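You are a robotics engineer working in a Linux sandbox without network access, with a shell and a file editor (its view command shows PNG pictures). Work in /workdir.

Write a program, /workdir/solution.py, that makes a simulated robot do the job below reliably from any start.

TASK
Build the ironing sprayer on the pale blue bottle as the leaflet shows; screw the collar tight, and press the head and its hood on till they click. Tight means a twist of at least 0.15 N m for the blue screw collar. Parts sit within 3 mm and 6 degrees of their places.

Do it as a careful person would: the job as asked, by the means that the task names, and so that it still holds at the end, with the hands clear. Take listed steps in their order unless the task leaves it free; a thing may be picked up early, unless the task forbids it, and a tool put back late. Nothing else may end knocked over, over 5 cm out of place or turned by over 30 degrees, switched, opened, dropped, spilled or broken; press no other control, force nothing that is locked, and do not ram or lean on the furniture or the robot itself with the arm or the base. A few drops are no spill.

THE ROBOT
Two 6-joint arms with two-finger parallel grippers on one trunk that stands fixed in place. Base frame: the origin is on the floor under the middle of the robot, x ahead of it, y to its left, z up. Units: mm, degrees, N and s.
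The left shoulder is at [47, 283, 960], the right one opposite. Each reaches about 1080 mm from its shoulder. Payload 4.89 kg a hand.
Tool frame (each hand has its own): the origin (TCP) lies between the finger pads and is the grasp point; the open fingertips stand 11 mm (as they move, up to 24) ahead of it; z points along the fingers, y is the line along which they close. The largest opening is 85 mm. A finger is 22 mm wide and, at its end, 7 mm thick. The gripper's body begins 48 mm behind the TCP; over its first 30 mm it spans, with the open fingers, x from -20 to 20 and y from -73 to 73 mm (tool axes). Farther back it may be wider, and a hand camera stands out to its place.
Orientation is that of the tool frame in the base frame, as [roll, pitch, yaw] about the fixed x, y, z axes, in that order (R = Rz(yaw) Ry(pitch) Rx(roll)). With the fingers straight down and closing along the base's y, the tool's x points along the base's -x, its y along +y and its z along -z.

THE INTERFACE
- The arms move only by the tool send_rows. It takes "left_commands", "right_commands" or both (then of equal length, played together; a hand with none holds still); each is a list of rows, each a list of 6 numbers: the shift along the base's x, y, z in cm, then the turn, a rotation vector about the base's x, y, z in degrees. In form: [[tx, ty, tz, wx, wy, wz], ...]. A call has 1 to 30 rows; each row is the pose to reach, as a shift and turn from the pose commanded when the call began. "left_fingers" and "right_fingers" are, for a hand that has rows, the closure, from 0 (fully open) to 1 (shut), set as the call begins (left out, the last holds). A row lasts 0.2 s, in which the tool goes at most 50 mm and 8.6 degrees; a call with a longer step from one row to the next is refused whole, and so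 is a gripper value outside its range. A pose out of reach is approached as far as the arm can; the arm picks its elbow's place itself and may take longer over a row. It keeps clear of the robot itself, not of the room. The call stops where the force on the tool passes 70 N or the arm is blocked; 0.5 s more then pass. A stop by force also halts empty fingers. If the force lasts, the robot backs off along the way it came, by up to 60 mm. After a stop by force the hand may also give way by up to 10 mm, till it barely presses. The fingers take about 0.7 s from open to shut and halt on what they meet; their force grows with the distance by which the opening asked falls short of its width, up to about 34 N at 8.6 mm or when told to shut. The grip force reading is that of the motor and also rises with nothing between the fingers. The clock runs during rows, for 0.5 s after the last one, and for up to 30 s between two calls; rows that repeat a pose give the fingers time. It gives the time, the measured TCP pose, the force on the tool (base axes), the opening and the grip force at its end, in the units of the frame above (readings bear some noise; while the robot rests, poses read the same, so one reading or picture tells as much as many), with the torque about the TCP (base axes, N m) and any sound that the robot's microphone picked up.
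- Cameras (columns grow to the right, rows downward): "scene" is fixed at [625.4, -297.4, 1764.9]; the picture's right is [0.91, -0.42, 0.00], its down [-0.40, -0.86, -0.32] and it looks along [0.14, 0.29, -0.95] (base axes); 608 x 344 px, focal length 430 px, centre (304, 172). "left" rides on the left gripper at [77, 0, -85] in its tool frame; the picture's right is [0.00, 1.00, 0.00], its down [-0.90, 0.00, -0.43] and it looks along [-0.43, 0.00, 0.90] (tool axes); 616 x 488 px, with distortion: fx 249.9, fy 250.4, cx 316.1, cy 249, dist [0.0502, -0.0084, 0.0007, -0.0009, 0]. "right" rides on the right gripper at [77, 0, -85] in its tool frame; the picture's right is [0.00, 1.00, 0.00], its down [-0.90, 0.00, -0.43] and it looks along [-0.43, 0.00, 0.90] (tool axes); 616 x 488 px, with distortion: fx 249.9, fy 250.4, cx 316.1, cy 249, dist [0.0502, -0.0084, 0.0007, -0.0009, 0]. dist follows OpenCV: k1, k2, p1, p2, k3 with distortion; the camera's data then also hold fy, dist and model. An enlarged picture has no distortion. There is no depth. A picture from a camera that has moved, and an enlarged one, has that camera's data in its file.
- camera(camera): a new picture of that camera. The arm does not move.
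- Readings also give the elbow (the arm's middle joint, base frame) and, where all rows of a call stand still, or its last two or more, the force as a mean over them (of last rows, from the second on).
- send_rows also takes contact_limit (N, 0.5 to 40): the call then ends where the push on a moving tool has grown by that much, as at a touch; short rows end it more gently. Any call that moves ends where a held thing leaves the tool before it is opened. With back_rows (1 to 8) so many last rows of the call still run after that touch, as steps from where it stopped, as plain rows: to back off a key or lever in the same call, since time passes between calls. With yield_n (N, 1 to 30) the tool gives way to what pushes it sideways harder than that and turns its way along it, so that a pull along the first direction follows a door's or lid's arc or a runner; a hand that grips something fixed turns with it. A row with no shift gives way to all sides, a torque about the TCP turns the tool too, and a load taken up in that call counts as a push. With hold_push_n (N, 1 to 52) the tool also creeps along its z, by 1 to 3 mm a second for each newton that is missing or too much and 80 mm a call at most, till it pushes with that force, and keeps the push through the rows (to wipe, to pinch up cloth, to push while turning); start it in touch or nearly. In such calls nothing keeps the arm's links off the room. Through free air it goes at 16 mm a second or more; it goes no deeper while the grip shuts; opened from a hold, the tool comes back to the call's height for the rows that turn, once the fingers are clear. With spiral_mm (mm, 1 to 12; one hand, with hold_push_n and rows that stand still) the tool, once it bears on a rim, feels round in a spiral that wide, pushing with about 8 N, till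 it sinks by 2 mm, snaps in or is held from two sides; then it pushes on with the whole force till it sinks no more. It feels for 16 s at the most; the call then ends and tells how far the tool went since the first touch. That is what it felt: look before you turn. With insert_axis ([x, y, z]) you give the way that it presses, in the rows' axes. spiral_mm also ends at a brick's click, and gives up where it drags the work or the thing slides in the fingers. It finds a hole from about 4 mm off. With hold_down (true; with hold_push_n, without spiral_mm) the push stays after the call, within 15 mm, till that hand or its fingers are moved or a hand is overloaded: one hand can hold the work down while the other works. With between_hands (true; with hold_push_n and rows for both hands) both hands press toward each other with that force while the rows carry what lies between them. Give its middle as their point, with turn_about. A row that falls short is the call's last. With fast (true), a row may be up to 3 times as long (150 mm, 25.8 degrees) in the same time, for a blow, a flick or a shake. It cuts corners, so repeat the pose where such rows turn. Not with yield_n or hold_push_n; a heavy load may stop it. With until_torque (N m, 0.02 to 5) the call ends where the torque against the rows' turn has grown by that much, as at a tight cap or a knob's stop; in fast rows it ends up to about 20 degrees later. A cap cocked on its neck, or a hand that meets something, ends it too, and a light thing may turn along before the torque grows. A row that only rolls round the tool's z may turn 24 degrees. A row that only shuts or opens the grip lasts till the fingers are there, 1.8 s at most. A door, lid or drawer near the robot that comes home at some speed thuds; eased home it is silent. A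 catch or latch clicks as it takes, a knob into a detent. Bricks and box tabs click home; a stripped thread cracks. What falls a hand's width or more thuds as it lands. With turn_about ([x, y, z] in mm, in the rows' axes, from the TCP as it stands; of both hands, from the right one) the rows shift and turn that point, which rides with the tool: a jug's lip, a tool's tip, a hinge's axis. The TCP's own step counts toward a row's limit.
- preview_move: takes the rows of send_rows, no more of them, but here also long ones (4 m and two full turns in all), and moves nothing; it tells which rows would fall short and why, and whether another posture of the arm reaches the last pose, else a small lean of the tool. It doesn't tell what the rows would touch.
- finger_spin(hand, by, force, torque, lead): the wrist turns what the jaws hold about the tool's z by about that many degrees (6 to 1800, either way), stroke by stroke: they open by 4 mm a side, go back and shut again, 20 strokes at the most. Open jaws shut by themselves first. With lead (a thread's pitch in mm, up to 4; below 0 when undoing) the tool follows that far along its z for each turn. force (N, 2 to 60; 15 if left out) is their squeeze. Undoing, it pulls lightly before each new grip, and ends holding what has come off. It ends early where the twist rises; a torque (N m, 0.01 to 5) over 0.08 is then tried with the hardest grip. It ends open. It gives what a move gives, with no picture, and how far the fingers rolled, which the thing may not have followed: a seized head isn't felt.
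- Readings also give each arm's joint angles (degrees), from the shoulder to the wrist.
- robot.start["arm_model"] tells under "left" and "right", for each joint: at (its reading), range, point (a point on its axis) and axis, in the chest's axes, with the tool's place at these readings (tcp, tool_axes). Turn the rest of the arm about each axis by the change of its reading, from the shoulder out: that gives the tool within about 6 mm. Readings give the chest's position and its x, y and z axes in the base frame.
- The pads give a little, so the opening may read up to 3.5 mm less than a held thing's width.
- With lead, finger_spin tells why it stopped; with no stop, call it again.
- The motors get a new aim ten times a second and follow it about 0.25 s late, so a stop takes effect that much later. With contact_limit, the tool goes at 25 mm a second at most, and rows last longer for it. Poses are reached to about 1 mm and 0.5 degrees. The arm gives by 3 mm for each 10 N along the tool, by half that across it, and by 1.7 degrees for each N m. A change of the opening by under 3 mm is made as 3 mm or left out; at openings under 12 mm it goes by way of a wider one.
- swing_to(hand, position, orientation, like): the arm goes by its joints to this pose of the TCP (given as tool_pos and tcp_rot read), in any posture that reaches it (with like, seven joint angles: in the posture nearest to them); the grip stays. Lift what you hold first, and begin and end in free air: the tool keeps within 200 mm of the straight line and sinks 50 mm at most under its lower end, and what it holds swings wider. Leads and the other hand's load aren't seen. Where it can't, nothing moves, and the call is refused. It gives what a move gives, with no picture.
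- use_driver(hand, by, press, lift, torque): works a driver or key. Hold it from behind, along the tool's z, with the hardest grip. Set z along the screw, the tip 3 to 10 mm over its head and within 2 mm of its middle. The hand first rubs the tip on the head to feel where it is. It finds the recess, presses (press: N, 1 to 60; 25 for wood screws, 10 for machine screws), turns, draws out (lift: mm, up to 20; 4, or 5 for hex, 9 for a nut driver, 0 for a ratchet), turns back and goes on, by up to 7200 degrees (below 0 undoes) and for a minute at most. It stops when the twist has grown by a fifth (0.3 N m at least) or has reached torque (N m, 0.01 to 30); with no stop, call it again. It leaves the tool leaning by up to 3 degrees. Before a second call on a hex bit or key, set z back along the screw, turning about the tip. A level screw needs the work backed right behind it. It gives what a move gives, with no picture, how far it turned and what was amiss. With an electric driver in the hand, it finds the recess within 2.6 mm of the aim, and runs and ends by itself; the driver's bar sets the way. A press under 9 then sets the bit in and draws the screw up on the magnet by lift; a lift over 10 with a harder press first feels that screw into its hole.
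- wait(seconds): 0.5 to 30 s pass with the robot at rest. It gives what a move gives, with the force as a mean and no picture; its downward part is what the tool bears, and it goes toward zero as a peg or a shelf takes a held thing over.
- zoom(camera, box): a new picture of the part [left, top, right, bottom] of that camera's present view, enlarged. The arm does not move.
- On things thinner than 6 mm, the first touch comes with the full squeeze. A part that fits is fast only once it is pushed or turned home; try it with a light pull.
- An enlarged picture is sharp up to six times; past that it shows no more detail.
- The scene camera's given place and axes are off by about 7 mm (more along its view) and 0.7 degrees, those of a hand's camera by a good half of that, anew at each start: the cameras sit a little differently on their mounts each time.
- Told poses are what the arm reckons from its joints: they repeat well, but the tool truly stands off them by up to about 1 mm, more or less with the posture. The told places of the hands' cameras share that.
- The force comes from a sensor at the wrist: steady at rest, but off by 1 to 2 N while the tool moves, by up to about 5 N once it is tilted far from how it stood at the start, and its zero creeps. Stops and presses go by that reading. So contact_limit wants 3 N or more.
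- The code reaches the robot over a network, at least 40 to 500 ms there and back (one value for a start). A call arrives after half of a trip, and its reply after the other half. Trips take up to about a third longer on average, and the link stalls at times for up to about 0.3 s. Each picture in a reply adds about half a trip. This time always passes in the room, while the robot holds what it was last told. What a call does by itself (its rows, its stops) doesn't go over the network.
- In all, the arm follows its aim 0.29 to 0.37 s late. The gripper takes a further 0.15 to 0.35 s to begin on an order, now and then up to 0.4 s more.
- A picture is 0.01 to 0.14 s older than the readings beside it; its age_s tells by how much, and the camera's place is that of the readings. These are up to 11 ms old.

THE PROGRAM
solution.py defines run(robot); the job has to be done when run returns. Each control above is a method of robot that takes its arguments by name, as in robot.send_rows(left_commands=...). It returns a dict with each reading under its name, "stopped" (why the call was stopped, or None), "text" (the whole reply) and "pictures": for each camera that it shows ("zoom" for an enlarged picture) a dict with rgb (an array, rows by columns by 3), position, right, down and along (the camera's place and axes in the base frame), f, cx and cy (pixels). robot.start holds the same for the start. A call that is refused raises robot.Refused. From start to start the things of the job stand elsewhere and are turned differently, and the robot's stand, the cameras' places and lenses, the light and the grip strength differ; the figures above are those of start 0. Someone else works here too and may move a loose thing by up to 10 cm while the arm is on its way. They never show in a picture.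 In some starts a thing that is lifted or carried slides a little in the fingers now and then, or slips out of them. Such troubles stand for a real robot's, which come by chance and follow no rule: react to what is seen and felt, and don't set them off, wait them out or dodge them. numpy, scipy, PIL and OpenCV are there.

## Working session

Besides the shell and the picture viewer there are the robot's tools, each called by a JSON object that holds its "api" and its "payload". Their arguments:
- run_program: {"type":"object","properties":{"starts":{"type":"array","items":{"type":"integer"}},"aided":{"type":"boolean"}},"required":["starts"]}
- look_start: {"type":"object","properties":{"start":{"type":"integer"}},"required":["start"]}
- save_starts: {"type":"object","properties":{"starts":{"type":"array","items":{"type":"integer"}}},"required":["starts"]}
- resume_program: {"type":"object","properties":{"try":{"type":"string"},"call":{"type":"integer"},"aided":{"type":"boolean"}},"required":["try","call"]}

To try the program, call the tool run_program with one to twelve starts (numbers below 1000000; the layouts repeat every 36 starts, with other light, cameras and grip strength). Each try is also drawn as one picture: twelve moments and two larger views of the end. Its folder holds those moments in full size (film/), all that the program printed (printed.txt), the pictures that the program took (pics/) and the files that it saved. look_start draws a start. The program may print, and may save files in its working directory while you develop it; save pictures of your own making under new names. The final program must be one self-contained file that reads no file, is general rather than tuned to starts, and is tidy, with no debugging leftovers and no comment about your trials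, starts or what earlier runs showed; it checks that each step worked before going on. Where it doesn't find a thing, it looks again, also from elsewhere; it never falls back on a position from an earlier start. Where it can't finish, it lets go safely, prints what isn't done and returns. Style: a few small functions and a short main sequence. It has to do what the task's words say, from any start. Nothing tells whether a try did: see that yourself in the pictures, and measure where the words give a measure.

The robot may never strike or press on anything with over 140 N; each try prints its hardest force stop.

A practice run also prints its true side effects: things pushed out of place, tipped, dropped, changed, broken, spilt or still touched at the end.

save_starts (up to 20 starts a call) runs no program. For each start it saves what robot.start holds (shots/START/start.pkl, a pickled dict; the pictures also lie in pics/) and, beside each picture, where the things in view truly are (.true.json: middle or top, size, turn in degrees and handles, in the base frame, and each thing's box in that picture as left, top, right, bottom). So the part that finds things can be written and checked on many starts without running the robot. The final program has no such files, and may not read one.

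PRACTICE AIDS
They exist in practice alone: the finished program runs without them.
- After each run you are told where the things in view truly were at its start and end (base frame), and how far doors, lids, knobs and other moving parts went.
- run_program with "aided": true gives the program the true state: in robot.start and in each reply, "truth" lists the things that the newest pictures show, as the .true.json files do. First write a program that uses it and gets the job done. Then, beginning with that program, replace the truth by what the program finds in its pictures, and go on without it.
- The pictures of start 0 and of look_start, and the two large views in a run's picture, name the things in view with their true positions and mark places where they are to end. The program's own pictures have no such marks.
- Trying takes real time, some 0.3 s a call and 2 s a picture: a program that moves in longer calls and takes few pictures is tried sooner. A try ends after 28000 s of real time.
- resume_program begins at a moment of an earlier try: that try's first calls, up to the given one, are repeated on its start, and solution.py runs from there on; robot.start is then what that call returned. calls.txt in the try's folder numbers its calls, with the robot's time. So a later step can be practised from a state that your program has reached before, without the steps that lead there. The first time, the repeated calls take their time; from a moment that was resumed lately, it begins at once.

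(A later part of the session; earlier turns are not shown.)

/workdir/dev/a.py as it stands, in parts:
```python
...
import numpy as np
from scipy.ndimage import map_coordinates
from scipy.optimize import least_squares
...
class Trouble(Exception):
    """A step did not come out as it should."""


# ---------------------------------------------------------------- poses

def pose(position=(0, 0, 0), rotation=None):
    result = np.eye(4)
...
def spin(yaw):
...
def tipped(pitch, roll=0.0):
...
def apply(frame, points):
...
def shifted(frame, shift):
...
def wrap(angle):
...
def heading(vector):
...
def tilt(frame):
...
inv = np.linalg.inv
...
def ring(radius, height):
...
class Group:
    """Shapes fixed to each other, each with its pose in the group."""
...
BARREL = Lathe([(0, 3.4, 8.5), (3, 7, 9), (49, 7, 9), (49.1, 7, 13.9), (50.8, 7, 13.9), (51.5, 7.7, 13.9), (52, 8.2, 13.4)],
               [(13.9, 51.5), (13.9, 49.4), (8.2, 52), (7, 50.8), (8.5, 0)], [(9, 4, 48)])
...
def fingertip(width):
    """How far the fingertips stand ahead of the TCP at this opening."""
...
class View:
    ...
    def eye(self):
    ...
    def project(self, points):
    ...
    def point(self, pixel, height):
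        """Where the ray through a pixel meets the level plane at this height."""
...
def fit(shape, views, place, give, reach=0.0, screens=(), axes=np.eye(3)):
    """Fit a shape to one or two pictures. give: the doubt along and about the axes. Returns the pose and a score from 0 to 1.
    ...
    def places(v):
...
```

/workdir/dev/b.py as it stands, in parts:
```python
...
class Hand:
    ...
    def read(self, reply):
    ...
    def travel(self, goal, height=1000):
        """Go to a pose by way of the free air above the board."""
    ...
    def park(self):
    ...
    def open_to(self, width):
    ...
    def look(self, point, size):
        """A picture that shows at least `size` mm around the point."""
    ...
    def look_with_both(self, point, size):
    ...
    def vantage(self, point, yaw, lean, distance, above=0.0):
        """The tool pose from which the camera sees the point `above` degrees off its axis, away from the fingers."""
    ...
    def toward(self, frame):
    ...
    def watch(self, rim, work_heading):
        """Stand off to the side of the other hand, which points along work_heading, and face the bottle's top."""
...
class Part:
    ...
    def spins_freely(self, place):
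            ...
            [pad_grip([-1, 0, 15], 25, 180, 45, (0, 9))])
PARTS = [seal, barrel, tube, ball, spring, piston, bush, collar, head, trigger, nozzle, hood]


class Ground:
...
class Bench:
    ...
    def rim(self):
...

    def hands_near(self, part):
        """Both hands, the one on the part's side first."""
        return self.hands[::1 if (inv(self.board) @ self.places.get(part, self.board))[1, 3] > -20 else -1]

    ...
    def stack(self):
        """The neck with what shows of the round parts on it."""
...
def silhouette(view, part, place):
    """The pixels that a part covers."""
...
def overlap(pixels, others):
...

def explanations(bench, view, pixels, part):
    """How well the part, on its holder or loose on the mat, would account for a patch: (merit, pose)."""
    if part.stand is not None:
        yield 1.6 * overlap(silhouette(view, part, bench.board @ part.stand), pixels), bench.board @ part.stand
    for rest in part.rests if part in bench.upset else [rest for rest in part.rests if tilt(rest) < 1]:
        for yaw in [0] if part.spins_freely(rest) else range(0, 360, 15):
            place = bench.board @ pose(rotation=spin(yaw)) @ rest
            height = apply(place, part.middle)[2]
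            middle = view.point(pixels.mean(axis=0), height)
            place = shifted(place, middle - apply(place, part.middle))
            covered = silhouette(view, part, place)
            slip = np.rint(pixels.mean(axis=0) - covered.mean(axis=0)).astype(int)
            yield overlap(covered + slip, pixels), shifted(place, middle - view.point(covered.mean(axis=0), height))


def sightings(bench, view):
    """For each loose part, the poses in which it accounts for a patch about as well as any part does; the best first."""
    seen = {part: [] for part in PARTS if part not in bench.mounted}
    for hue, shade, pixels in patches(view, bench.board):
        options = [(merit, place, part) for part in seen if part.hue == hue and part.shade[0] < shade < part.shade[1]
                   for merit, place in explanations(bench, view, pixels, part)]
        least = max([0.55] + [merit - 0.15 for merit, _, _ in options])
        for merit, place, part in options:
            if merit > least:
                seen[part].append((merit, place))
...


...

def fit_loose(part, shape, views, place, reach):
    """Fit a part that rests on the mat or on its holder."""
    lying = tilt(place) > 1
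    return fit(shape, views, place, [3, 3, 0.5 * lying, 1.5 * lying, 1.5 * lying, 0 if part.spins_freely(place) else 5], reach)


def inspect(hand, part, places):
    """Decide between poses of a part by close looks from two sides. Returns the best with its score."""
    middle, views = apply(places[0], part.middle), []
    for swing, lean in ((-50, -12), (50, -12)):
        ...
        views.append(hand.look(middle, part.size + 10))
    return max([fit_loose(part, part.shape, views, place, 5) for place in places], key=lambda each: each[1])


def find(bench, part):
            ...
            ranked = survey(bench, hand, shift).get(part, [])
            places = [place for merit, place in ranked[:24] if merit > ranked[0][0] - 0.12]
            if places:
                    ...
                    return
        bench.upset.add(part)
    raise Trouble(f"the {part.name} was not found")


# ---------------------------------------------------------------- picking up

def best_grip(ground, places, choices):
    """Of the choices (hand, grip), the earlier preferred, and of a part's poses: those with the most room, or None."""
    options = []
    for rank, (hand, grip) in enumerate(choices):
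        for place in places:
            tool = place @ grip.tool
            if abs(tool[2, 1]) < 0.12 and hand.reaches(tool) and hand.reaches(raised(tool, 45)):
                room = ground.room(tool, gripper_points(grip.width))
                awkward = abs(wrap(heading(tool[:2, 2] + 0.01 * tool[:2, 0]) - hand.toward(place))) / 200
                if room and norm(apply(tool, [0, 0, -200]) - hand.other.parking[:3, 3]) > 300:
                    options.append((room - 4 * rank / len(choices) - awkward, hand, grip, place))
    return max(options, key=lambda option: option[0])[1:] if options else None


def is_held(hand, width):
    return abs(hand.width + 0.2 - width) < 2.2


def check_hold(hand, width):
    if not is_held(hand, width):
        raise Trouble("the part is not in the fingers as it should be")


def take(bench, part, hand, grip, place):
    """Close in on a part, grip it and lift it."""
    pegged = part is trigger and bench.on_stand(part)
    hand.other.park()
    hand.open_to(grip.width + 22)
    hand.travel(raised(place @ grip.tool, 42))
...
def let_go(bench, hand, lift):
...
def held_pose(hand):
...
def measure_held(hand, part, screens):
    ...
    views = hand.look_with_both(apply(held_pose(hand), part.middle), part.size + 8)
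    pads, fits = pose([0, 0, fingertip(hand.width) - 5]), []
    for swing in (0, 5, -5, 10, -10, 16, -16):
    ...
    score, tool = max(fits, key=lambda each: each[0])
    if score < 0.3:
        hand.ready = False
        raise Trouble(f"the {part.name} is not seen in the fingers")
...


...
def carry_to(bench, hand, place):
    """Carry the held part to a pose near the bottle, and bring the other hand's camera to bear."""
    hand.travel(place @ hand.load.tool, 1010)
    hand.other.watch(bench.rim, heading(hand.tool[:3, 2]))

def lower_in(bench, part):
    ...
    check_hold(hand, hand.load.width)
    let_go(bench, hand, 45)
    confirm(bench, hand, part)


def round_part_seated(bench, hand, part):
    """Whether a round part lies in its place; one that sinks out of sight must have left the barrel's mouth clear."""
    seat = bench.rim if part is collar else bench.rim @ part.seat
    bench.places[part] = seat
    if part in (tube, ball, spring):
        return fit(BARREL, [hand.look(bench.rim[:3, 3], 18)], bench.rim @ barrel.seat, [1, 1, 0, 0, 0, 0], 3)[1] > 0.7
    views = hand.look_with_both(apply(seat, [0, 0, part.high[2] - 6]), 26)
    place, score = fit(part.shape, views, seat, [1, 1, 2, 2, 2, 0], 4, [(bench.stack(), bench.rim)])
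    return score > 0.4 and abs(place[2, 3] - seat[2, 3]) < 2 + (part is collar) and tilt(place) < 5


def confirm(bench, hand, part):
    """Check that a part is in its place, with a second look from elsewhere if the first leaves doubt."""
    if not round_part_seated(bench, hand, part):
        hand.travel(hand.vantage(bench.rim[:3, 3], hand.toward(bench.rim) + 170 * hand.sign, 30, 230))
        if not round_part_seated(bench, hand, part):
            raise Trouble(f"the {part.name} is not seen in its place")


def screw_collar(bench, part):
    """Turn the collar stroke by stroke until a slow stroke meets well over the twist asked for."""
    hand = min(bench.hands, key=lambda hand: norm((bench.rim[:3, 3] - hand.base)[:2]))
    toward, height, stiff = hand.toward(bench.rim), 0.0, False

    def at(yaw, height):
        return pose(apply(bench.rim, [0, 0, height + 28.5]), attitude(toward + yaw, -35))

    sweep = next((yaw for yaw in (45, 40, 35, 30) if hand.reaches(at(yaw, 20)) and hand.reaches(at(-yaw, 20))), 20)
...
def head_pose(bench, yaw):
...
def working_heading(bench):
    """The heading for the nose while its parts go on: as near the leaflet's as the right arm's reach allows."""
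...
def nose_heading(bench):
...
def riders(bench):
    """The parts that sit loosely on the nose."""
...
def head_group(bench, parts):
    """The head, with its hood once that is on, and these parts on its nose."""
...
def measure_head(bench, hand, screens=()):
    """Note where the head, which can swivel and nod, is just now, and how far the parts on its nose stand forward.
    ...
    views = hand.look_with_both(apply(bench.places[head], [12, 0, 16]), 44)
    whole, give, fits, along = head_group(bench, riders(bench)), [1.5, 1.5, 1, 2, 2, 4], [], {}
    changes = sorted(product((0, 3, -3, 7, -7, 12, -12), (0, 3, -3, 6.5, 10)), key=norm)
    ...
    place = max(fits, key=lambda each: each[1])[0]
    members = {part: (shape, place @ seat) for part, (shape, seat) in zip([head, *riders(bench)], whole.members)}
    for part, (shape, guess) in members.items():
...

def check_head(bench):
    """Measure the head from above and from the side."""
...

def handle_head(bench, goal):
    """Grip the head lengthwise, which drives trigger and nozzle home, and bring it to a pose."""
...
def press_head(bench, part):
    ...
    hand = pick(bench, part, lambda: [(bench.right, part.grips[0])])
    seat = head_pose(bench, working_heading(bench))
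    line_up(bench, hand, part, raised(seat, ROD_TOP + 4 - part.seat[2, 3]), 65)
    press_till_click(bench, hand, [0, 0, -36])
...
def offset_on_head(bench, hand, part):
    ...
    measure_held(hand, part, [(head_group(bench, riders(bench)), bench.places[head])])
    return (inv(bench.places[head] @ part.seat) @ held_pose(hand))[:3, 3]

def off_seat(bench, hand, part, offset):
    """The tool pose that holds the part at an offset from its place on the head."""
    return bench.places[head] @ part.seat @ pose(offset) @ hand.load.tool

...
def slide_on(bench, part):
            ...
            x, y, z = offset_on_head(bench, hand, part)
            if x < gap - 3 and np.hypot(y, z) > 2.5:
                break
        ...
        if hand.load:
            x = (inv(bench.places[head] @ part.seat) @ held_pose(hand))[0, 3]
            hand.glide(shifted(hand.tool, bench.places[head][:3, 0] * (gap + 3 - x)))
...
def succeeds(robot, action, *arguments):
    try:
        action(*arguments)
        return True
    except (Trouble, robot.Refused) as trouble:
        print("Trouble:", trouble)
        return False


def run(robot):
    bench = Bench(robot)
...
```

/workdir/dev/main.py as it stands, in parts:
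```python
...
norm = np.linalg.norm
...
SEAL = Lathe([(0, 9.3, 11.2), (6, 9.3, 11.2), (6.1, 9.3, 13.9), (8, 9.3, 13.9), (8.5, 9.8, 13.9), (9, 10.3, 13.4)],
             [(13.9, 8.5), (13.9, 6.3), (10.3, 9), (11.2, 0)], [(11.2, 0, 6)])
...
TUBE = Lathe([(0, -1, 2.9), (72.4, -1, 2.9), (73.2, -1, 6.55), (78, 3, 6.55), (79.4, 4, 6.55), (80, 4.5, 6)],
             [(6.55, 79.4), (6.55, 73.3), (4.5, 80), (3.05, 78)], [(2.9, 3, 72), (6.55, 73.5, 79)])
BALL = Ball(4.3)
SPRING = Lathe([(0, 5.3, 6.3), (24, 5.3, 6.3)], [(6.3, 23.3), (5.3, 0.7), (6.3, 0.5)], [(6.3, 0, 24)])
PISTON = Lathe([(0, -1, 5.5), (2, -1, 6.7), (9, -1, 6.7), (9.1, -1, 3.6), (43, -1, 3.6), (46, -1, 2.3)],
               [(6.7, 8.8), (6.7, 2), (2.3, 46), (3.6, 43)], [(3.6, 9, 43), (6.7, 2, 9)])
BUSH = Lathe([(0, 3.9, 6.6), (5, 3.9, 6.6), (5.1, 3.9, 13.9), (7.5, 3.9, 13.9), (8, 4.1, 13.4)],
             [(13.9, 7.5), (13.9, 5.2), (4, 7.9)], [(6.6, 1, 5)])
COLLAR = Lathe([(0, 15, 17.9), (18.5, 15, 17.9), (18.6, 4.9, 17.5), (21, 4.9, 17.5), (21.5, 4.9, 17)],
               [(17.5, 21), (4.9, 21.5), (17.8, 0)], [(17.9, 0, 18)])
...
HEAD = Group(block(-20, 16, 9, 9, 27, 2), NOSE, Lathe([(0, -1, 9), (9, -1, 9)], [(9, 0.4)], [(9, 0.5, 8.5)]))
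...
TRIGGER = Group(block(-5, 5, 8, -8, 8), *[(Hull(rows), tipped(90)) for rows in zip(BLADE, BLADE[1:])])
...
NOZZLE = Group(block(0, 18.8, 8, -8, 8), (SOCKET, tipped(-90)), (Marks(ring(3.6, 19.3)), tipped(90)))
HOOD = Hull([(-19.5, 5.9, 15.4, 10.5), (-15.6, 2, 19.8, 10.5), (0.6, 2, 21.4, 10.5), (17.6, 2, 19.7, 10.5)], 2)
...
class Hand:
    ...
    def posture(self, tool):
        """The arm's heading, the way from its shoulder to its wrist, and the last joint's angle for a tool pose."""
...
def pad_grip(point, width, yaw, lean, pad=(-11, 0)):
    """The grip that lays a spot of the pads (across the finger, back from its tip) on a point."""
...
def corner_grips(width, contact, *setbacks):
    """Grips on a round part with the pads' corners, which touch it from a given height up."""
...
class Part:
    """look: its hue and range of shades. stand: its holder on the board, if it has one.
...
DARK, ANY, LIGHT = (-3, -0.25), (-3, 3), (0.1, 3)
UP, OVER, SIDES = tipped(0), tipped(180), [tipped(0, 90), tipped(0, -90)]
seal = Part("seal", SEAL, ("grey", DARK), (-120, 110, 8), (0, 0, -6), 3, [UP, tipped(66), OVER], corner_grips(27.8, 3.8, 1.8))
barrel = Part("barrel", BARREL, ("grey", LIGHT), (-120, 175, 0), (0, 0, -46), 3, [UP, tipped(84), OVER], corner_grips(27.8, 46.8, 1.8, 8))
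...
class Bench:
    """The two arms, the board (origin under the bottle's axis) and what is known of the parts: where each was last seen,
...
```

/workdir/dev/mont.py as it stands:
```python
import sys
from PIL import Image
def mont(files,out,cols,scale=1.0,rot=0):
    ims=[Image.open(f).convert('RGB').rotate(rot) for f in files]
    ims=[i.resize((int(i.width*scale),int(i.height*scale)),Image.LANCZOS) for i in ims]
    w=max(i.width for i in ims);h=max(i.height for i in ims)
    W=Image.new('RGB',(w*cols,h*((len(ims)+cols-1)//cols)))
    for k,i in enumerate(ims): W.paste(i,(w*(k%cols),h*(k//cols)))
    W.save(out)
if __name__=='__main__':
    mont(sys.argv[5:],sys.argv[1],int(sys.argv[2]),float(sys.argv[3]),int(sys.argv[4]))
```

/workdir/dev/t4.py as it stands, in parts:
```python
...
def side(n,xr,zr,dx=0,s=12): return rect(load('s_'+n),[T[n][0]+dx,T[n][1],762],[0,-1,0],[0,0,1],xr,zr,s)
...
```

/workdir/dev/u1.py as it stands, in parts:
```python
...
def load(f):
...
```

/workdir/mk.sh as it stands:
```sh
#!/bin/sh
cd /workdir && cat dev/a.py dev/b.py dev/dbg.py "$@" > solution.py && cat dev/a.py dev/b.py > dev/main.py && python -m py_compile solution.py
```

View /tmp/m.png

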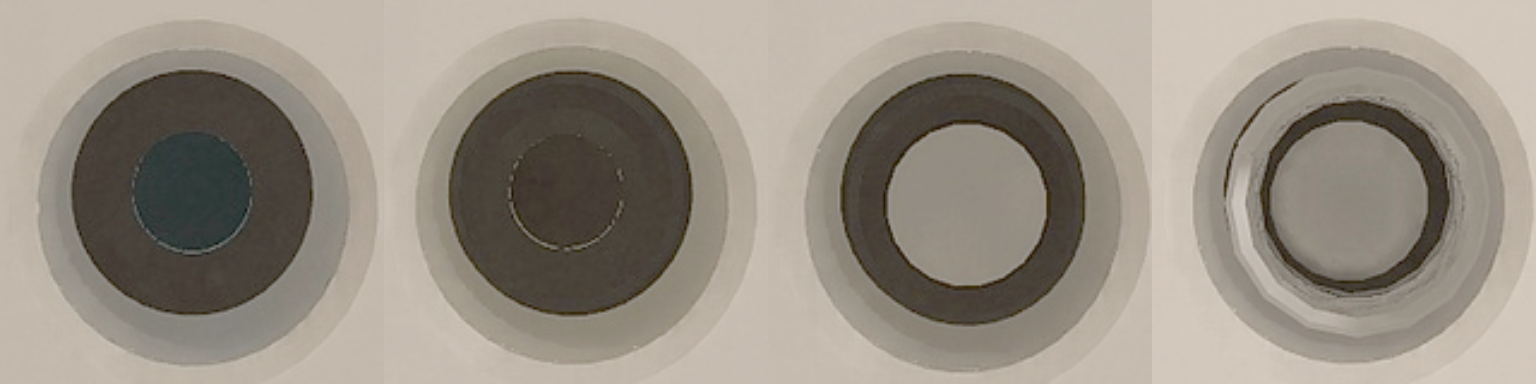

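```bash
cd /workdir && python - <<'E'
import re
a=open('dev/a.py').read(); b=open('dev/b.py').read()
def rep(s,old,new):
    assert s.count(old)==1,(s.count(old),old)
    return s.replace(old,new)
a=rep(a,'from scipy.ndimage import map_coordinates','from scipy.ndimage import map_coordinates, maximum_filter1d')
a=rep(a,'''    """A step did not come out as it should."""
''','''    """A step did not come out as it should."""


class InPlace(Exception):
    """A part that was looked for is in its place already."""
''')
a=a.rstrip('\n')+'''


def best_fit(fits, enough):
    """The best of some (pose, score) pairs; none are drawn after one that is good enough."""
    tried = []
    for each in fits:
        tried.append(each)
        if each[1] > enough:
            break
    return max(tried, key=lambda each: each[1], default=(None, 0))


'''
# ---- yaw convergence
old=b[b.index('def explanations('):b.index('def sightings(')]
b=rep(b,old,'''def laid_over(view, pixels, part, place):
    """Shift a part over the mat until it covers a patch: (overlap, pose)."""
    height = apply(place, part.middle)[2]
    middle = view.point(pixels.mean(axis=0), height)
    place = shifted(place, middle - apply(place, part.middle))
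    covered = silhouette(view, part, place)
    slip = np.rint(pixels.mean(axis=0) - covered.mean(axis=0)).astype(int)
    return overlap(covered + slip, pixels), shifted(place, middle - view.point(covered.mean(axis=0), height))


def explanations(bench, view, pixels, part):
    """How well the part, on its holder or loose on the mat, would account for a patch: (merit, pose)."""
    if part.stand is not None:
        yield 1.6 * overlap(silhouette(view, part, bench.board @ part.stand), pixels), bench.board @ part.stand
    for rest in part.rests if part in bench.upset else [rest for rest in part.rests if tilt(rest) < 1]:
        yaws = [0] if part.spins_freely(rest) else range(0, 360, 8)
        laid = [laid_over(view, pixels, part, bench.board @ pose(rotation=spin(yaw)) @ rest) for yaw in yaws]
        peaks = maximum_filter1d([merit for merit, _ in laid], 5, mode="wrap")
        yield from (each for each, peak in zip(laid, peaks) if each[0] == peak)


''')
old=b[b.index('def fit_loose('):b.index('def inspect(')]
b=rep(b,old,'''def fit_loose(part, shape, views, place, reach):
    """Fit a part that rests on the mat or on its holder."""
    lying, free = tilt(place) > 1, part.spins_freely(place)
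    give, middle = [3, 3, 0.5 * lying, 1.5 * lying, 1.5 * lying, 0 if free else 5], pose(apply(place, part.middle))
    starts = [middle @ pose(rotation=spin(yaw)) @ inv(middle) @ place for yaw in ([0] if free else [0, 4, -4, 8, -8])]
    return best_fit((fit(shape, views, start, give, reach) for start in starts), 0.85)


''')
b=rep(b,'''    return max([fit_loose(part, part.shape, views, place, 5) for place in places], key=lambda each: each[1])''',
'''    return best_fit((fit_loose(part, part.shape, views, place, 5) for place in places), 1)''')
b=rep(b,'ranked[:24]','ranked[:12]')
b=rep(b,'''        bench.upset.add(part)
    raise Trouble(f"the {part.name} was not found")
''','''        bench.upset.add(part)
    find_on_bottle(bench, part)


def face_top(bench):
    """Bring both cameras to bear on the bottle's top, from above and from the side. Returns the upper hand."""
    hand = bench.left if bench.left.load else bench.right
    yaw = hand.toward(bench.rim) - 40 * hand.sign
    middle = apply(bench.places[head], [10, 0, 18]) if head in bench.mounted else apply(bench.rim, [0, 0, 30])
    hand.other.park()
    hand.travel(hand.vantage(middle, yaw, -20, 235, 16), 1030)
    hand.other.watch(bench.rim, yaw - 15 * hand.sign)
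    return hand


def find_on_bottle(bench, part):
    """A part that slipped out over the bottle may have stayed there, or even have fallen into its place."""
    if part in HIDDEN:
        raise InPlace if seen_in_barrel(bench, bench.right, part) else Trouble(f"the {part.name} was not found")
    hand, screens = face_top(bench), [(bench.stack(), bench.rim)]
    if head in bench.mounted:
        measure_head(bench, hand)
        screens.append((head_group(bench, riders(bench)), bench.places[head]))
    seat, way = bench.seat(part), np.eye(3)[0 if part in (trigger, nozzle) else 2]
    views = hand.look_with_both(apply(seat, part.middle + 10 * way), 48)
    starts = [seat @ pose(out * way) @ tipped(*lean) for lean in sorted(product((0, 12, -12), repeat=2), key=norm) for out in range(0, 40, 7)]
    fits = (fit(part.shape, views, start, [2, 2, 2, 3, 3, 0 if part.round else 3], 6, screens) for start in starts)
    place, score = best_fit((each for each in fits if (inv(seat) @ each[0])[:3, 3] @ way > -1.8), 0.7)
    if score < 0.42:
        raise Trouble(f"the {part.name} was not found")
    bench.places[part], bench.slack[part] = place, (inv(seat) @ place)[0, 3]
    if part in (trigger, nozzle) or is_seated(part, place, seat):
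        raise InPlace
''')
# ---- picking
b=rep(b,'if abs(tool[2, 1]) < 0.12 and','if abs(tool[2, 1]) < 0.2 and')
b=rep(b,'''awkward = abs(wrap(heading(tool[:2, 2] + 0.01 * tool[:2, 0]) - hand.toward(place))) / 200''',
'''awkward = abs(hand.yaw(tool) - hand.toward(place) - 170 * hand.sign * (tool[2, 0] > 0)) / 200''')
old=b[b.index('    pads, fits = pose([0, 0, fingertip'):b.index('    if score < 0.3:\n        hand.ready = False')]
b=rep(b,old,'''    pads, give = pose([0, 0, fingertip(hand.width) - 5]), [2, 0.3, 2, 0, 0, 0] if part is ball else [2, 0.3, 2, 0.7, 2.5, 0.7]

    def swung(swing):
        held = tipped(swing) @ inv(hand.load.tool @ pads)
        place, score = fit(Group((part.shape, held)), views, hand.tool @ pads, give, 7, screens, hand.tool[:3, :3])
        return inv(place @ held) @ hand.tool, score - abs(swing) / 150

    tool, score = best_fit(map(swung, (0, 5, -5, 10, -10, 16, -16)), 0.6)
''')
b=rep(b,'hand.travel(place @ hand.load.tool, 1010)','''goal = place @ hand.load.tool
    hand.travel(goal, goal[2, 3] + 12)''')
# ---- checks of the round parts
old=b[b.index('    let_go(bench, hand, 45)\n    confirm('):b.index('def screw_collar(')]
b=rep(b,old,'''    let_go(bench, hand, 45)
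    bench.places[part] = bench.seat(part)
    if not (seen_in_barrel if part in HIDDEN else seen_on_neck)(bench, hand, part):
        raise Trouble(f"the {part.name} is not seen in its place")


def is_seated(part, place, seat):
    return abs(place[2, 3] - seat[2, 3]) < 2 + (part is collar) and tilt(inv(seat) @ place) < 5


def seen_on_neck(bench, hand, part):
    seat = bench.seat(part)
    views = hand.look_with_both(apply(seat, [0, 0, part.high[2] - 6]), 26)
    place, score = fit(part.shape, views, seat, [1, 1, 2, 2, 2, 0], 4, [(bench.stack(), bench.rim)])
    return score > 0.4 and is_seated(part, place, seat)


def seen_in_barrel(bench, hand, part):
    """Look straight down the barrel and compare the middle of its floor with the floor's edge:
    the tube hides the bottle's blue, the ball shines in the middle, and the spring at the edge as well."""
    hand.other.park()
    hand.open_to(60)
    hand.travel(hand.vantage(bench.rim[:3, 3], hand.toward(bench.rim) + 175 * hand.sign, 35, 165, -10))
    view = hand.look(apply(bench.rim, [0, 0, -20]), 18)
    place, score = fit(BARREL, [view], bench.seat(barrel), [1, 1, 0, 0, 0, 0], 3)
    spots = [view.project(apply(place, ring(radius, 12)[:, :3])).astype(int) for radius in (1.5, 5.8)]
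    red, green, _ = np.subtract(*[np.median(view.image[each[:, 1], each[:, 0]], axis=0) for each in spots])
    return score > 0.7 and {tube: green - red < 0.1, ball: green > 0.3, spring: green < 0.5}[part]


''')
b=rep(b,'''    def hands_near(self, part):''','''    def seat(self, part):
        """Where a part belongs; for the collar, where it lies before it is screwed down."""
        if part is head:
            return head_pose(self, working_heading(self))
        return self.rim if part is collar else (self.rim if part.round else self.places[head]) @ part.seat

    def hands_near(self, part):''')
b=rep(b,'''PARTS = [seal, barrel, tube, ball, spring, piston, bush, collar, head, trigger, nozzle, hood]
''','''PARTS = [seal, barrel, tube, ball, spring, piston, bush, collar, head, trigger, nozzle, hood]
HIDDEN = [tube, ball, spring]
''')
# ---- head
old=b[b.index('    whole, give, fits, along ='):b.index('    members = {part: (shape')]
b=rep(b,old,'''    whole, give, along = head_group(bench, riders(bench)), [1.5, 1.5, 1, 2, 2, 4], {}
    changes = sorted(product((0, 3, -3, 7, -7, 12, -12), (0, 3, -3, 6.5, 10, 14)), key=norm)
    starts = [bench.places[head]] + [head_pose(bench, nose_heading(bench) + swivel) @ tipped(nod) for swivel, nod in changes]
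    place, _ = best_fit((fit(whole, views, start, give, 4, screens) for start in starts), 0.66)
''')
old=b[b.index('def check_head('):b.index('def handle_head(')]
b=rep(b,old,'')
b=b.replace('check_head(bench)','measure_head(bench, face_top(bench))')
b=rep(b,'np.hypot(y, z) > 2.5','np.hypot(y, z) > 4.5')
b=rep(b,'''    seat = head_pose(bench, working_heading(bench))
''','''    seat = bench.seat(part)
''')
b=rep(b,'(inv(bench.places[head] @ part.seat) @ held_pose(hand))[:3, 3]','(inv(bench.seat(part)) @ held_pose(hand))[:3, 3]')
b=rep(b,'(inv(bench.places[head] @ part.seat) @ held_pose(hand))[0, 3]','(inv(bench.seat(part)) @ held_pose(hand))[0, 3]')
b=b.replace('bench.places[head] @ part.seat @ pose(','bench.seat(part) @ pose(')
b=rep(b,'''        action(*arguments)
        return True
    except (Trouble, robot.Refused) as trouble:
        print("Trouble:", trouble)
        return False
''','''        action(*arguments)
    except InPlace:
        pass
    except (Trouble, robot.Refused) as trouble:
        print("Trouble:", trouble)
        return False
    return True
''')
open('dev/a.py','w').write(a); open('dev/b.py','w').write(b)
E
cat dev/dry.py; cat dev/u2.py
```

```text
"""Dry run: the program's motions on a kinematic stand-in, with perfect sight. Reports clearances and reach."""
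import sys; sys.path.insert(0,'dev'); sys.path.insert(0,'.')
from u1 import *
from scipy.spatial import cKDTree
START=pickle.load(open('shots/0/start.pkl','rb'))
def seg(a,b,r): return np.c_[np.linspace(a,b,int(norm(np.array(a)-b)/20)+2),np.full(int(norm(np.array(a)-b)/20)+2,r)]
def arm(h,tool):
    bearing,w,last=h.posture(tool); across=spin(bearing)[:,1]
    p0=apply(tool,[0,0,-242]); link=np.cross(tool[:3,2],across); link/=norm(link); p1=p0-100*link
    off=across*((p1-h.base)@across); p2=p1-off*0.95
    return np.vstack([seg(p0,p1,48),seg(p1,p2,48),seg(p2,p2+(h.base+[0,0,500]-p2)*0.4,45)])
class Robot:
    class Refused(Exception): pass
    def __init__(s):
        s.start=dict(START); s.cmd={}; s.w={'left':85.3,'right':85.3}; s.notes={}; s.calls=0; s.time=0; s.turned=0
        for side in s.w: s.cmd[side]=pose(START[side+'_tool_pos'],Rotation.from_euler('xyz',START[side+'_tcp_rot'],degrees=True).as_matrix())
    def note(s,kind,val):
        f=sys._getframe(2); names=[]
        while f: names.append(f.f_code.co_name); part=f.f_locals.get('part',None) if f.f_code.co_name in('lower_in','slide_on','press_hood','press_head','screw_collar','square_up') else None; names+= [part.name] if part else []; f=f.f_back
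        names=[n for n in names if n not in('play','move','travel','succeeds','work','run','<module>','one','glide','settle')]
        key=(kind,'<'.join(names[:3]+names[-1:]))
        s.notes[key]=min(s.notes.get(key,1e9),val)
    def send_rows(s,**k):
        side='left' if 'left_commands' in k else 'right'; h=getattr(s.b,side); base=s.cmd[side]; prev=base; s.calls+=1
        if side+'_fingers' in k: s.w[side]=85.5*(1-k[side+'_fingers'])
        ow=s.w[h.other.side]; ot=s.cmd[h.other.side]
        tree=cKDTree(apply(ot,gripper_points(round(ow))[::5])); oarm=arm(h.other,ot)
        mine=gripper_points(round(s.w[side]))[::7]
        for r in k[side+'_commands']:
            p=pose(base[:3,3]+np.array(r[:3])*10,turn(r[3:])@base[:3,:3]); s.time+=.2
            if norm(p[:3,3]-prev[:3,3])>50 or norm(turn_vector(p[:3,:3]@prev[:3,:3].T))>8.6: s.note('STEP',0)
            if norm(p[:3,3]-prev[:3,3])+norm(p[:3,:3]-prev[:3,:3])*100>3 or r is k[side+'_commands'][-1]:
                pts=apply(p,mine); marm=arm(h,p)
                ds=(tree.query(pts,distance_upper_bound=60)[0].min(),(tree.query(marm[:,:3])[0]-marm[:,3]).min(),
                      (norm(pts[::3,None]-oarm[:,:3],axis=2)-oarm[:,3]).min(),(norm(marm[:,None,:3]-oarm[:,:3],axis=2)-oarm[:,3]-marm[:,3:]).min()); d=min(ds)
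                if d<LIM: s.note(f'hands{np.argmin(ds)}',d)
                _,w,last=h.posture(p)
                if norm(w)>814.5 or norm(w)>811.5 and norm(p[:3,3]-prev[:3,3])<5 and h.load: s.note('reach',817-norm(w))
                if abs(last)>172: s.note('joint',180-abs(last))
                if s.b.board is not None:
                    allp=np.vstack([pts]+([apply(p@inv(h.load.tool),h.part.cloud[::10])] if h.load else []))
                    q=apply(inv(s.b.board),allp); top=125 if piston not in s.b.mounted else 163 if head not in s.b.mounted else 183
                    if norm(p[:3,3]-prev[:3,3])>13:
                        d=np.hypot(np.maximum(norm(q[:,:2],axis=1)-(18 if head not in s.b.mounted else 46),0),np.maximum(q[:,2]-top,0)).min()
                        if d<10 and norm(p[:3,3]-prev[:3,3])>16: s.note('bottle',d)
                    if (s.b.board[1,3]+590-np.r_[pts[:,1],marm[:,1]+48]).min()<30: s.note('wall',(s.b.board[1,3]+590-np.r_[pts[:,1],marm[:,1]+48]).min())
            prev=p
        s.cmd[side]=p; s.time+=1; stop=None
        if 'until_torque' in k:
            s.turned+=1; stop='asked' if s.turned>1 else None
        out=dict(stopped=stop,text='snap')
        for sd in s.w:
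            out.update({sd+'_tool_pos':s.cmd[sd][:3,3].copy(),sd+'_tcp_rot':Rotation.from_matrix(s.cmd[sd][:3,:3]).as_euler('xyz',degrees=True),sd+'_torque':[0,0,0],sd+'_grip_width':s.w[sd]})
        return out
LIM=24
main.is_held=lambda *a:True
main.fit=lambda shape,views,place,*a,**k:(place,1.0)
Hand.look=lambda *a:None
def snap(b,p):
    q=b.places[p]
    if b.on_stand(p): return q
    rest=min(p.rests,key=lambda r:norm(r[2,:3]-q[2,:3])); return raised(q,762+rest[2,3]-q[2,3])
main.sightings=lambda b,v:{p:[(1,snap(b,p))]*(2 if p is hood or p in b.upset else 1) for p in PARTS if p not in b.mounted}
main.collar_height=lambda *a:-9.5
def fake_head(b,hand,screens=()):
    if nozzle in b.mounted and not hasattr(b,'nodded'): b.nodded=1; b.places[head]=b.places[head]@tipped(6.5)
main.measure_head=fake_head
main.measure_held=lambda *a:None
OUT=[]; _take=main.take
def take(b,p,h,g,place):
    k=[k for k,x in enumerate(p.grips) if x is g]; room=b.ground(p).room(place@g.tool,gripper_points(g.width))
    if not k or room<5 or VERBOSE: OUT.append(f'{p.name[:3]}:{h.side[0].upper()}{k[0] if k else "p"}r{room}')
    return _take(b,p,h,g,place)
main.take=take; VERBOSE=False
def make(s):
    T=truth(s); r=Robot(); b=r.b=Bench(r)
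    B=np.array(T['yellow guide bush']['centre'])+[120,110,0] if 'yellow guide bush' in T else np.array(T['white spray head']['centre'])+[120,259,0]
    b.left.elbow_room=B[1]+490
    for h in b.hands: h.park()
    for h in b.hands:
        for yaw, lean, distance, above in ((-45, -38, 190, 5), (0, -45, 170, 10), (45, -35, 280, 5), (130, 38, 260, 10),(155, 35, 170, -10), (155, 42, 280, -10)):
            rim=pose([B[0],B[1],886.5]); h.move(h.vantage(rim[:3,3],h.toward(rim)+h.sign*yaw,lean,distance,above))
        h.park()
    b.board=pose([B[0],B[1],762])
    for p in PARTS:
        if p in (barrel,spring,piston,collar,hood):
            t=T[NAMES[p.name]]; b.places[p]=pose([*t['centre'][:2],762],spin(0 if p.round else t['yaw']+180))
        else: b.places[p]=b.board@p.stand
    return r,b
def one(s):
    r,b=make(s); OUT.clear(); t=time.time(); work(r,b)
    print(s,b.board[:2,3],*OUT,f'calls {r.calls} {time.time()-t:.0f}s',flush=True)
    for (kind,where),v in r.notes.items(): print(f'     {kind} {v:.0f} {where}')
if __name__=='__main__':
    for s in map(int,sys.argv[1:]): one(s)
import sys; sys.path.insert(0,'dev'); sys.path.insert(0,'.')
from u1 import *
class Fake: start=pickle.load(open('shots/0/start.pkl','rb'))
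def make(s):
    T=truth(s); b=Bench(Fake)
    B=np.array(T['yellow guide bush']['centre'])+[120,110,0] if 'yellow guide bush' in T else np.array(T['white spray head']['centre'])+[120,259,0]
    b.board=pose([B[0],B[1],762]); b.left.elbow_room=B[1]+490
    for p in PARTS:
        if p in (barrel,spring,piston,collar,hood):
            t=T[NAMES[p.name]]; b.places[p]=pose([*t['centre'][:2],762],spin(0 if p.round else t['yaw']+180))
        else: b.places[p]=b.board@p.stand
    for h in b.hands: h.travel=h.glide=h.open_to=h.move=lambda *a,**k:None
    return b
OUT=[]
def fake_take(b,p,h,g,place):
    k=[k for k,x in enumerate(p.grips) if x is g]
    OUT.append(f'{h.side[0].upper()}{k[0] if k else "p"}w{g.width:.0f}l{tilt(place@g.tool@tipped(180)):.0f}r{b.ground(p).room(place@g.tool,gripper_points(g.width))}')
    if k: raise StopIteration
main.take=fake_take; main.find=lambda *a:None
def plan(b,p):
    OUT.clear(); step=[s for s,q in STEPS if q is p][0]
    try: step(b,p)
    except StopIteration: pass
    except Trouble as e: OUT.append('FAIL')
    return '>'.join(OUT)
def mount(b,p):
    b.mounted.append(p); b.places[p]=b.rim@p.seat if p in PARTS[:8] else head_pose(b,working_heading(b))@(p.seat if p is not head else pose())
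if __name__=='__main__':
  if sys.argv[1]=='fall':
    rng=np.random.default_rng(1)
    for s in map(int,sys.argv[2:]):
        b=make(s)
        for p in PARTS:
            home=b.places[p]; out=f'{s} {p.name}:'; t=time.time()
            for i,rest in enumerate(p.rests):
              for rep in range(2):
                for _ in range(100):
                    q=pose([*(home[:2,3]+rng.normal(0,25,2)),762],spin(rng.uniform(0,360)))@rest
                    b.places[p]=q
                    if b.ground(p).room(raised(q,3),p.cloud)>=3: break
                out+=f' [{i}]'+plan(b,p)
            print(out,f'{time.time()-t:.0f}s',flush=True); mount(b,p)
  else:
    for s in map(int,sys.argv[1:]):
        b=make(s); out=f'{s:2d}'
        for p in PARTS:
            r=plan(b,p); out+=f' {p.name[:3]}:{r}' if '>' in r or r[1]!='0' or r[-1]!='8' else ''; mount(b,p)
        print(out,flush=True)
```

```bash
cd /workdir/runs/037_start33 && python ../../dev/mont.py /tmp/m.png 2 0.9 0 f011_BALL.jpg f004_TUBE.jpg; cd /workdir; for r in runs/03[2-6]*; do echo $r; grep -h "measure_held" $r/log.txt | awk '{print}' | grep -v "d=\[ *-\?0\.[0-9]* *-\?0\.[0-9]* *-\?0\.[0-9]* *\]" | cut -c1-120 | head -12; done 2>/dev/null | head -70
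```

```text
runs/032_start29
  f038_grp measure_held c139: d=[-0.33 -0.03  1.27] r=[-0.04 -1.51  0.06] s=0.68
runs/033_start29
runs/034_start29
runs/035_start29
runs/036_start0
  f023_grp measure_held c215: d=[-0.23  0.36  1.01] r=[0.32 0.15 0.22] s=0.79
  f027_grp measure_held c245: d=[-0.47 -0.41  1.1 ] r=[0.07 1.43 0.08] s=0.90
  f031_grp measure_held c278: d=[ 1.1  -0.36 -0.18] r=[0.01 0.64 0.01] s=0.93
  f046_grp measure_held c440: d=[-1.03 -0.41  0.22] r=[ 0.17  0.38 -0.22] s=0.89
  f058_grp measure_held c498: d=[-0.28 -0.28  1.37] r=[ 0.03  0.22 -0.1 ] s=0.84
runs/036_start12
  f032_grp measure_held c348: d=[-1.15  0.25  1.47] r=[-0. -0. -0.] s=0.96
  f040_grp measure_held c410: d=[-1.82 -0.03  1.54] r=[-0.14  0.51 -0.09] s=0.74
  f044_grp measure_held c443: d=[-0.29  0.1   1.14] r=[ 0.   -0.57 -0.05] s=0.90
  f059_grp measure_held c597: d=[-1.46  0.13  0.23] r=[-0.28 -0.62  0.11] s=0.90
runs/036_start33
  f003_grp measure_held c60: d=[-1.17  0.14  0.54] r=[-0.12  0.66 -0.16] s=0.88
  f024_grp measure_held c219: d=[-1.    0.29  0.73] r=[ 0.09  0.21 -0.01] s=0.77
runs/036_start8
  f003_grp measure_held c61: d=[-0.03 -0.4   2.52] r=[-0.07 -0.95 -0.02] s=0.87
```

View /tmp/m.png

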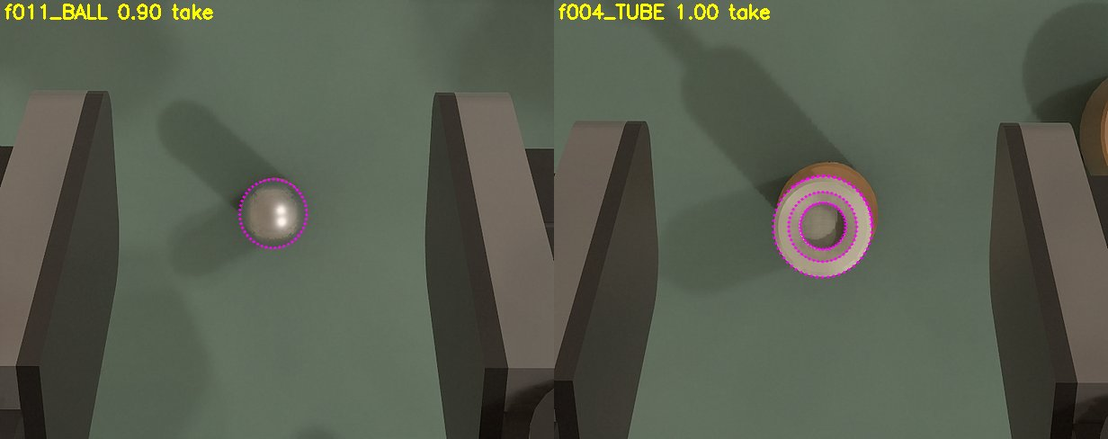

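```bash
cd /workdir && python - <<'E'
b=open('dev/b.py').read()
def rep(s,old,new):
    assert s.count(old)==1,(s.count(old),old)
    return s.replace(old,new)
old=b[b.index('seal = Part("seal"'):b.index('PARTS = [seal')]
b=rep(b,old,'''seal = Part("seal", SEAL, ("grey", DARK), (-120, 110, 8), (0, 0, -6), 3.5, [UP, tipped(66), OVER], corner_grips(27.8, 3, 0.8))
barrel = Part("barrel", BARREL, ("grey", LIGHT), (-120, 175, 0), (0, 0, -46), 5, [UP, tipped(84), OVER], corner_grips(27.8, 41, 4, 9))
tube = Part("dip tube", TUBE, ("grey", LIGHT), (-120, 240, 0), (0, 0, -113.5), 5, [tipped(87)], corner_grips(13.1, 69, 3.5, 11))
ball = Part("ball", BALL, ("grey", ANY), (-15, 120, 15.7), (0, 0, -36.8), 3.5, [UP],
            corner_grips(8.6, 0.6, 0.8) + corner_grips(8.6, 2, 0.8))
spring = Part("spring", SPRING, ("grey", ANY), (-15, 185, 0), (0, 0, -33.5), 3.5, [UP, tipped(90)], corner_grips(12.6, 15.1, 3, 8, 12))
piston = Part("piston", PISTON, ("green", ANY), (-15, 250, 0), (0, 0, -9.5), 5, [UP, tipped(95)], corner_grips(7.2, 33.8, 4, 11))
bush = Part("bush", BUSH, ("yellow", ANY), (-120, -110, 8), (0, 0, 1), 5, [UP, OVER],
            corner_grips(27.8, 0.5, 1.2) + corner_grips(27.8, 2.4, 0.8))
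collar = Part("collar", COLLAR, ("blue", ANY), None, (0, 0, -9.5), 5, [UP, tipped(90), OVER], corner_grips(35.8, 7, 2, 7))
head = Part("head", HEAD, ("grey", LIGHT), (-120, -269, 14), (0, 0, 25.5), 8, [UP, *SIDES, tipped(-90), OVER],
            [pad_grip([0, 0, 18.3], 18, 180, 45, (0, 9))])
trigger = Part("trigger", TRIGGER, ("blue", ANY), (-10, -123.5, 63.5), (21.2, 0, 17.8), 6, [tipped(-82), *SIDES, tipped(99)],
               [pad_grip([-5.5, 0, 12.5], 16, 180, lean, (-12, 20)) for lean in (28, 36, 45)] + [pad_grip([11.6, 0, -11], 16, 0, 45)])
nozzle = Part("nozzle", NOZZLE, ("red", ANY), (-10, -214.4, 22), (26.3, 0, 17.8), 6, [UP, tipped(90), tipped(-90)],
              [pad_grip([13.5, 0, -4], 16, 180, lean) for lean in (45, 52)])
hood = Part("hood", HOOD, ("blue", ANY), None, (-4, 0, 9.2), 8, [UP, *SIDES, tipped(90), tipped(-90), OVER],
            [pad_grip([-1, 0, 15], 25, 180, 45, (0, 9))])
''')
open('dev/b.py','w').write(b)
E
cat dev/a.py dev/b.py > dev/main.py; cat > /tmp/r.py <<'E'
import sys; sys.path.insert(0,'dev')
from v1 import *
b=Bench(Fake)
for B in ((785,0),(785,150),(835,0),(835,100),(835,150),(885,0),(885,50),(885,100),(885,150),(935,0),(935,50)):
    b.board=pose([*B,762]); print(B)
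    for p,k in ((trigger,0),(trigger,1),(trigger,2),(nozzle,0),(nozzle,1),(trigger,3)):
        h=b.left if k==3 else b.right
        out=[]
        for yaw in (range(89,180,15) if k==3 else range(89,10,-13)):
            t=head_pose(b,yaw)@tipped(4.5)@p.seat@pose([47.5-p.low[0]-p.seat[0,3],0,0])@p.grips[k].tool
            _,w,last=h.posture(t); out.append(f'{norm(w):.0f}/{last:.0f}')
        if B[0]+B[1]>930 or k in(0,3): print('   ',p.name,k,*out)
E
python /tmp/r.py
```

```text
(785, 0)
    trigger 0 735/-111 727/-125 722/-139 718/-152 717/-164 717/-177 719/170
    nozzle 0 697/-109 679/-126 666/-140 658/-154 655/-166 656/-177 661/171
    trigger 3 649/92 584/115 538/137 509/155 500/170 512/-175 543/-161
(785, 150)
    trigger 0 813/-121 807/-135 803/-148 800/-161 800/-173 801/174 804/162
    trigger 1 791/-121 781/-135 774/-148 770/-161 770/-173 772/175 777/162
    trigger 2 770/-121 756/-137 746/-150 741/-162 741/-174 744/175 752/164
    nozzle 0 769/-121 755/-137 745/-150 740/-162 740/-174 743/175 751/164
    nozzle 1 753/-123 737/-139 726/-152 720/-164 720/-174 724/175 734/165
    trigger 3 639/74 564/96 502/120 460/141 437/159 436/175 457/-171
(835, 0)
    trigger 0 779/-110 771/-124 765/-137 762/-151 760/-163 760/-176 761/172
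    nozzle 0 742/-108 724/-125 711/-139 703/-153 699/-165 699/-176 704/172
    trigger 3 697/91 633/115 586/136 556/154 545/169 554/-177 583/-162
(835, 100)
    trigger 0 826/-116 819/-130 815/-144 812/-156 811/-169 811/178 814/166
    trigger 1 806/-116 795/-131 787/-144 782/-157 781/-169 782/179 786/166
    trigger 2 786/-116 771/-132 760/-146 754/-159 752/-170 754/179 760/167
    nozzle 0 785/-116 770/-132 759/-146 752/-159 750/-170 753/179 759/167
    nozzle 1 771/-117 753/-134 740/-148 733/-160 730/-171 733/179 741/168
    trigger 3 687/80 616/103 560/126 522/146 503/163 504/177 526/-168
(835, 150)
    trigger 0 853/-119 847/-133 842/-146 840/-159 839/-172 840/176 843/163
    trigger 1 832/-119 822/-134 814/-147 810/-160 809/-172 811/176 816/164
    trigger 2 812/-120 797/-135 787/-149 782/-161 781/-173 784/176 790/165
    nozzle 0 811/-120 796/-135 786/-149 781/-161 779/-173 782/176 789/165
    nozzle 1 796/-121 779/-137 768/-151 761/-163 760/-173 763/177 772/166
    trigger 3 688/75 613/97 553/120 510/141 487/159 484/174 502/-172
(885, 0)
    trigger 0 823/-109 815/-123 809/-136 806/-150 804/-162 803/-175 805/173
    nozzle 0 788/-107 770/-124 756/-139 748/-152 743/-164 743/-175 747/173
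    trigger 3 746/91 682/115 634/136 603/154 590/169 597/-178 623/-164
(885, 50)
    trigger 0 845/-112 837/-126 832/-139 829/-152 827/-165 827/-178 829/170
    trigger 1 827/-111 814/-126 805/-140 800/-153 797/-166 797/-178 801/170
    trigger 2 809/-111 791/-127 779/-142 772/-155 768/-167 769/-178 774/171
    nozzle 0 808/-111 790/-127 778/-142 770/-155 767/-167 768/-178 773/171
    nozzle 1 794/-112 774/-129 760/-144 751/-157 747/-168 748/-178 754/172
    trigger 3 740/86 672/109 620/131 585/150 569/166 572/180 596/-166
(885, 100)
    trigger 0 868/-115 861/-129 857/-142 854/-155 852/-168 853/180 855/167
    trigger 1 849/-115 838/-129 830/-143 824/-156 822/-168 823/180 827/168
    trigger 2 830/-115 814/-131 803/-145 796/-158 794/-169 795/180 801/169
    nozzle 0 829/-115 813/-131 802/-145 795/-157 792/-169 794/180 800/169
    nozzle 1 815/-116 797/-133 784/-147 776/-159 773/-170 775/180 782/170
    trigger 3 736/81 665/104 610/126 571/146 551/162 550/177 570/-169
(885, 150)
    trigger 0 894/-118 888/-132 883/-145 880/-158 880/-170 880/177 883/165
    trigger 1 874/-118 863/-132 856/-146 851/-159 850/-171 851/177 856/165
    trigger 2 854/-119 839/-134 829/-148 823/-160 821/-171 824/177 830/166
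    nozzle 0 853/-119 838/-134 828/-148 822/-160 820/-171 822/177 829/166
    nozzle 1 839/-120 822/-136 810/-150 803/-162 801/-172 804/178 812/167
    trigger 3 737/75 663/98 603/121 561/142 536/159 532/174 548/-172
(935, 0)
    trigger 0 868/-108 860/-122 854/-136 850/-149 848/-161 848/-174 849/174
    trigger 1 852/-107 839/-122 829/-136 822/-149 818/-162 818/-174 820/174
    trigger 2 836/-107 817/-123 804/-138 795/-151 790/-163 789/-175 793/174
    nozzle 0 835/-106 816/-123 802/-138 793/-151 789/-163 788/-175 792/174
    nozzle 1 823/-106 801/-124 785/-140 775/-153 769/-165 768/-175 773/175
    trigger 3 795/91 731/114 683/136 650/153 636/168 641/-178 665/-165
(935, 50)
    trigger 0 888/-111 881/-125 876/-138 872/-151 870/-164 870/-177 872/171
    trigger 1 871/-110 859/-125 850/-139 844/-152 841/-165 841/-177 844/171
    trigger 2 854/-110 837/-126 824/-141 816/-154 812/-166 812/-177 817/172
    nozzle 0 853/-110 836/-126 823/-141 815/-154 811/-166 811/-177 816/172
    nozzle 1 840/-111 820/-128 806/-143 796/-156 791/-167 792/-177 797/173
    trigger 3 789/86 721/109 670/131 634/150 616/165 618/179 639/-167
```

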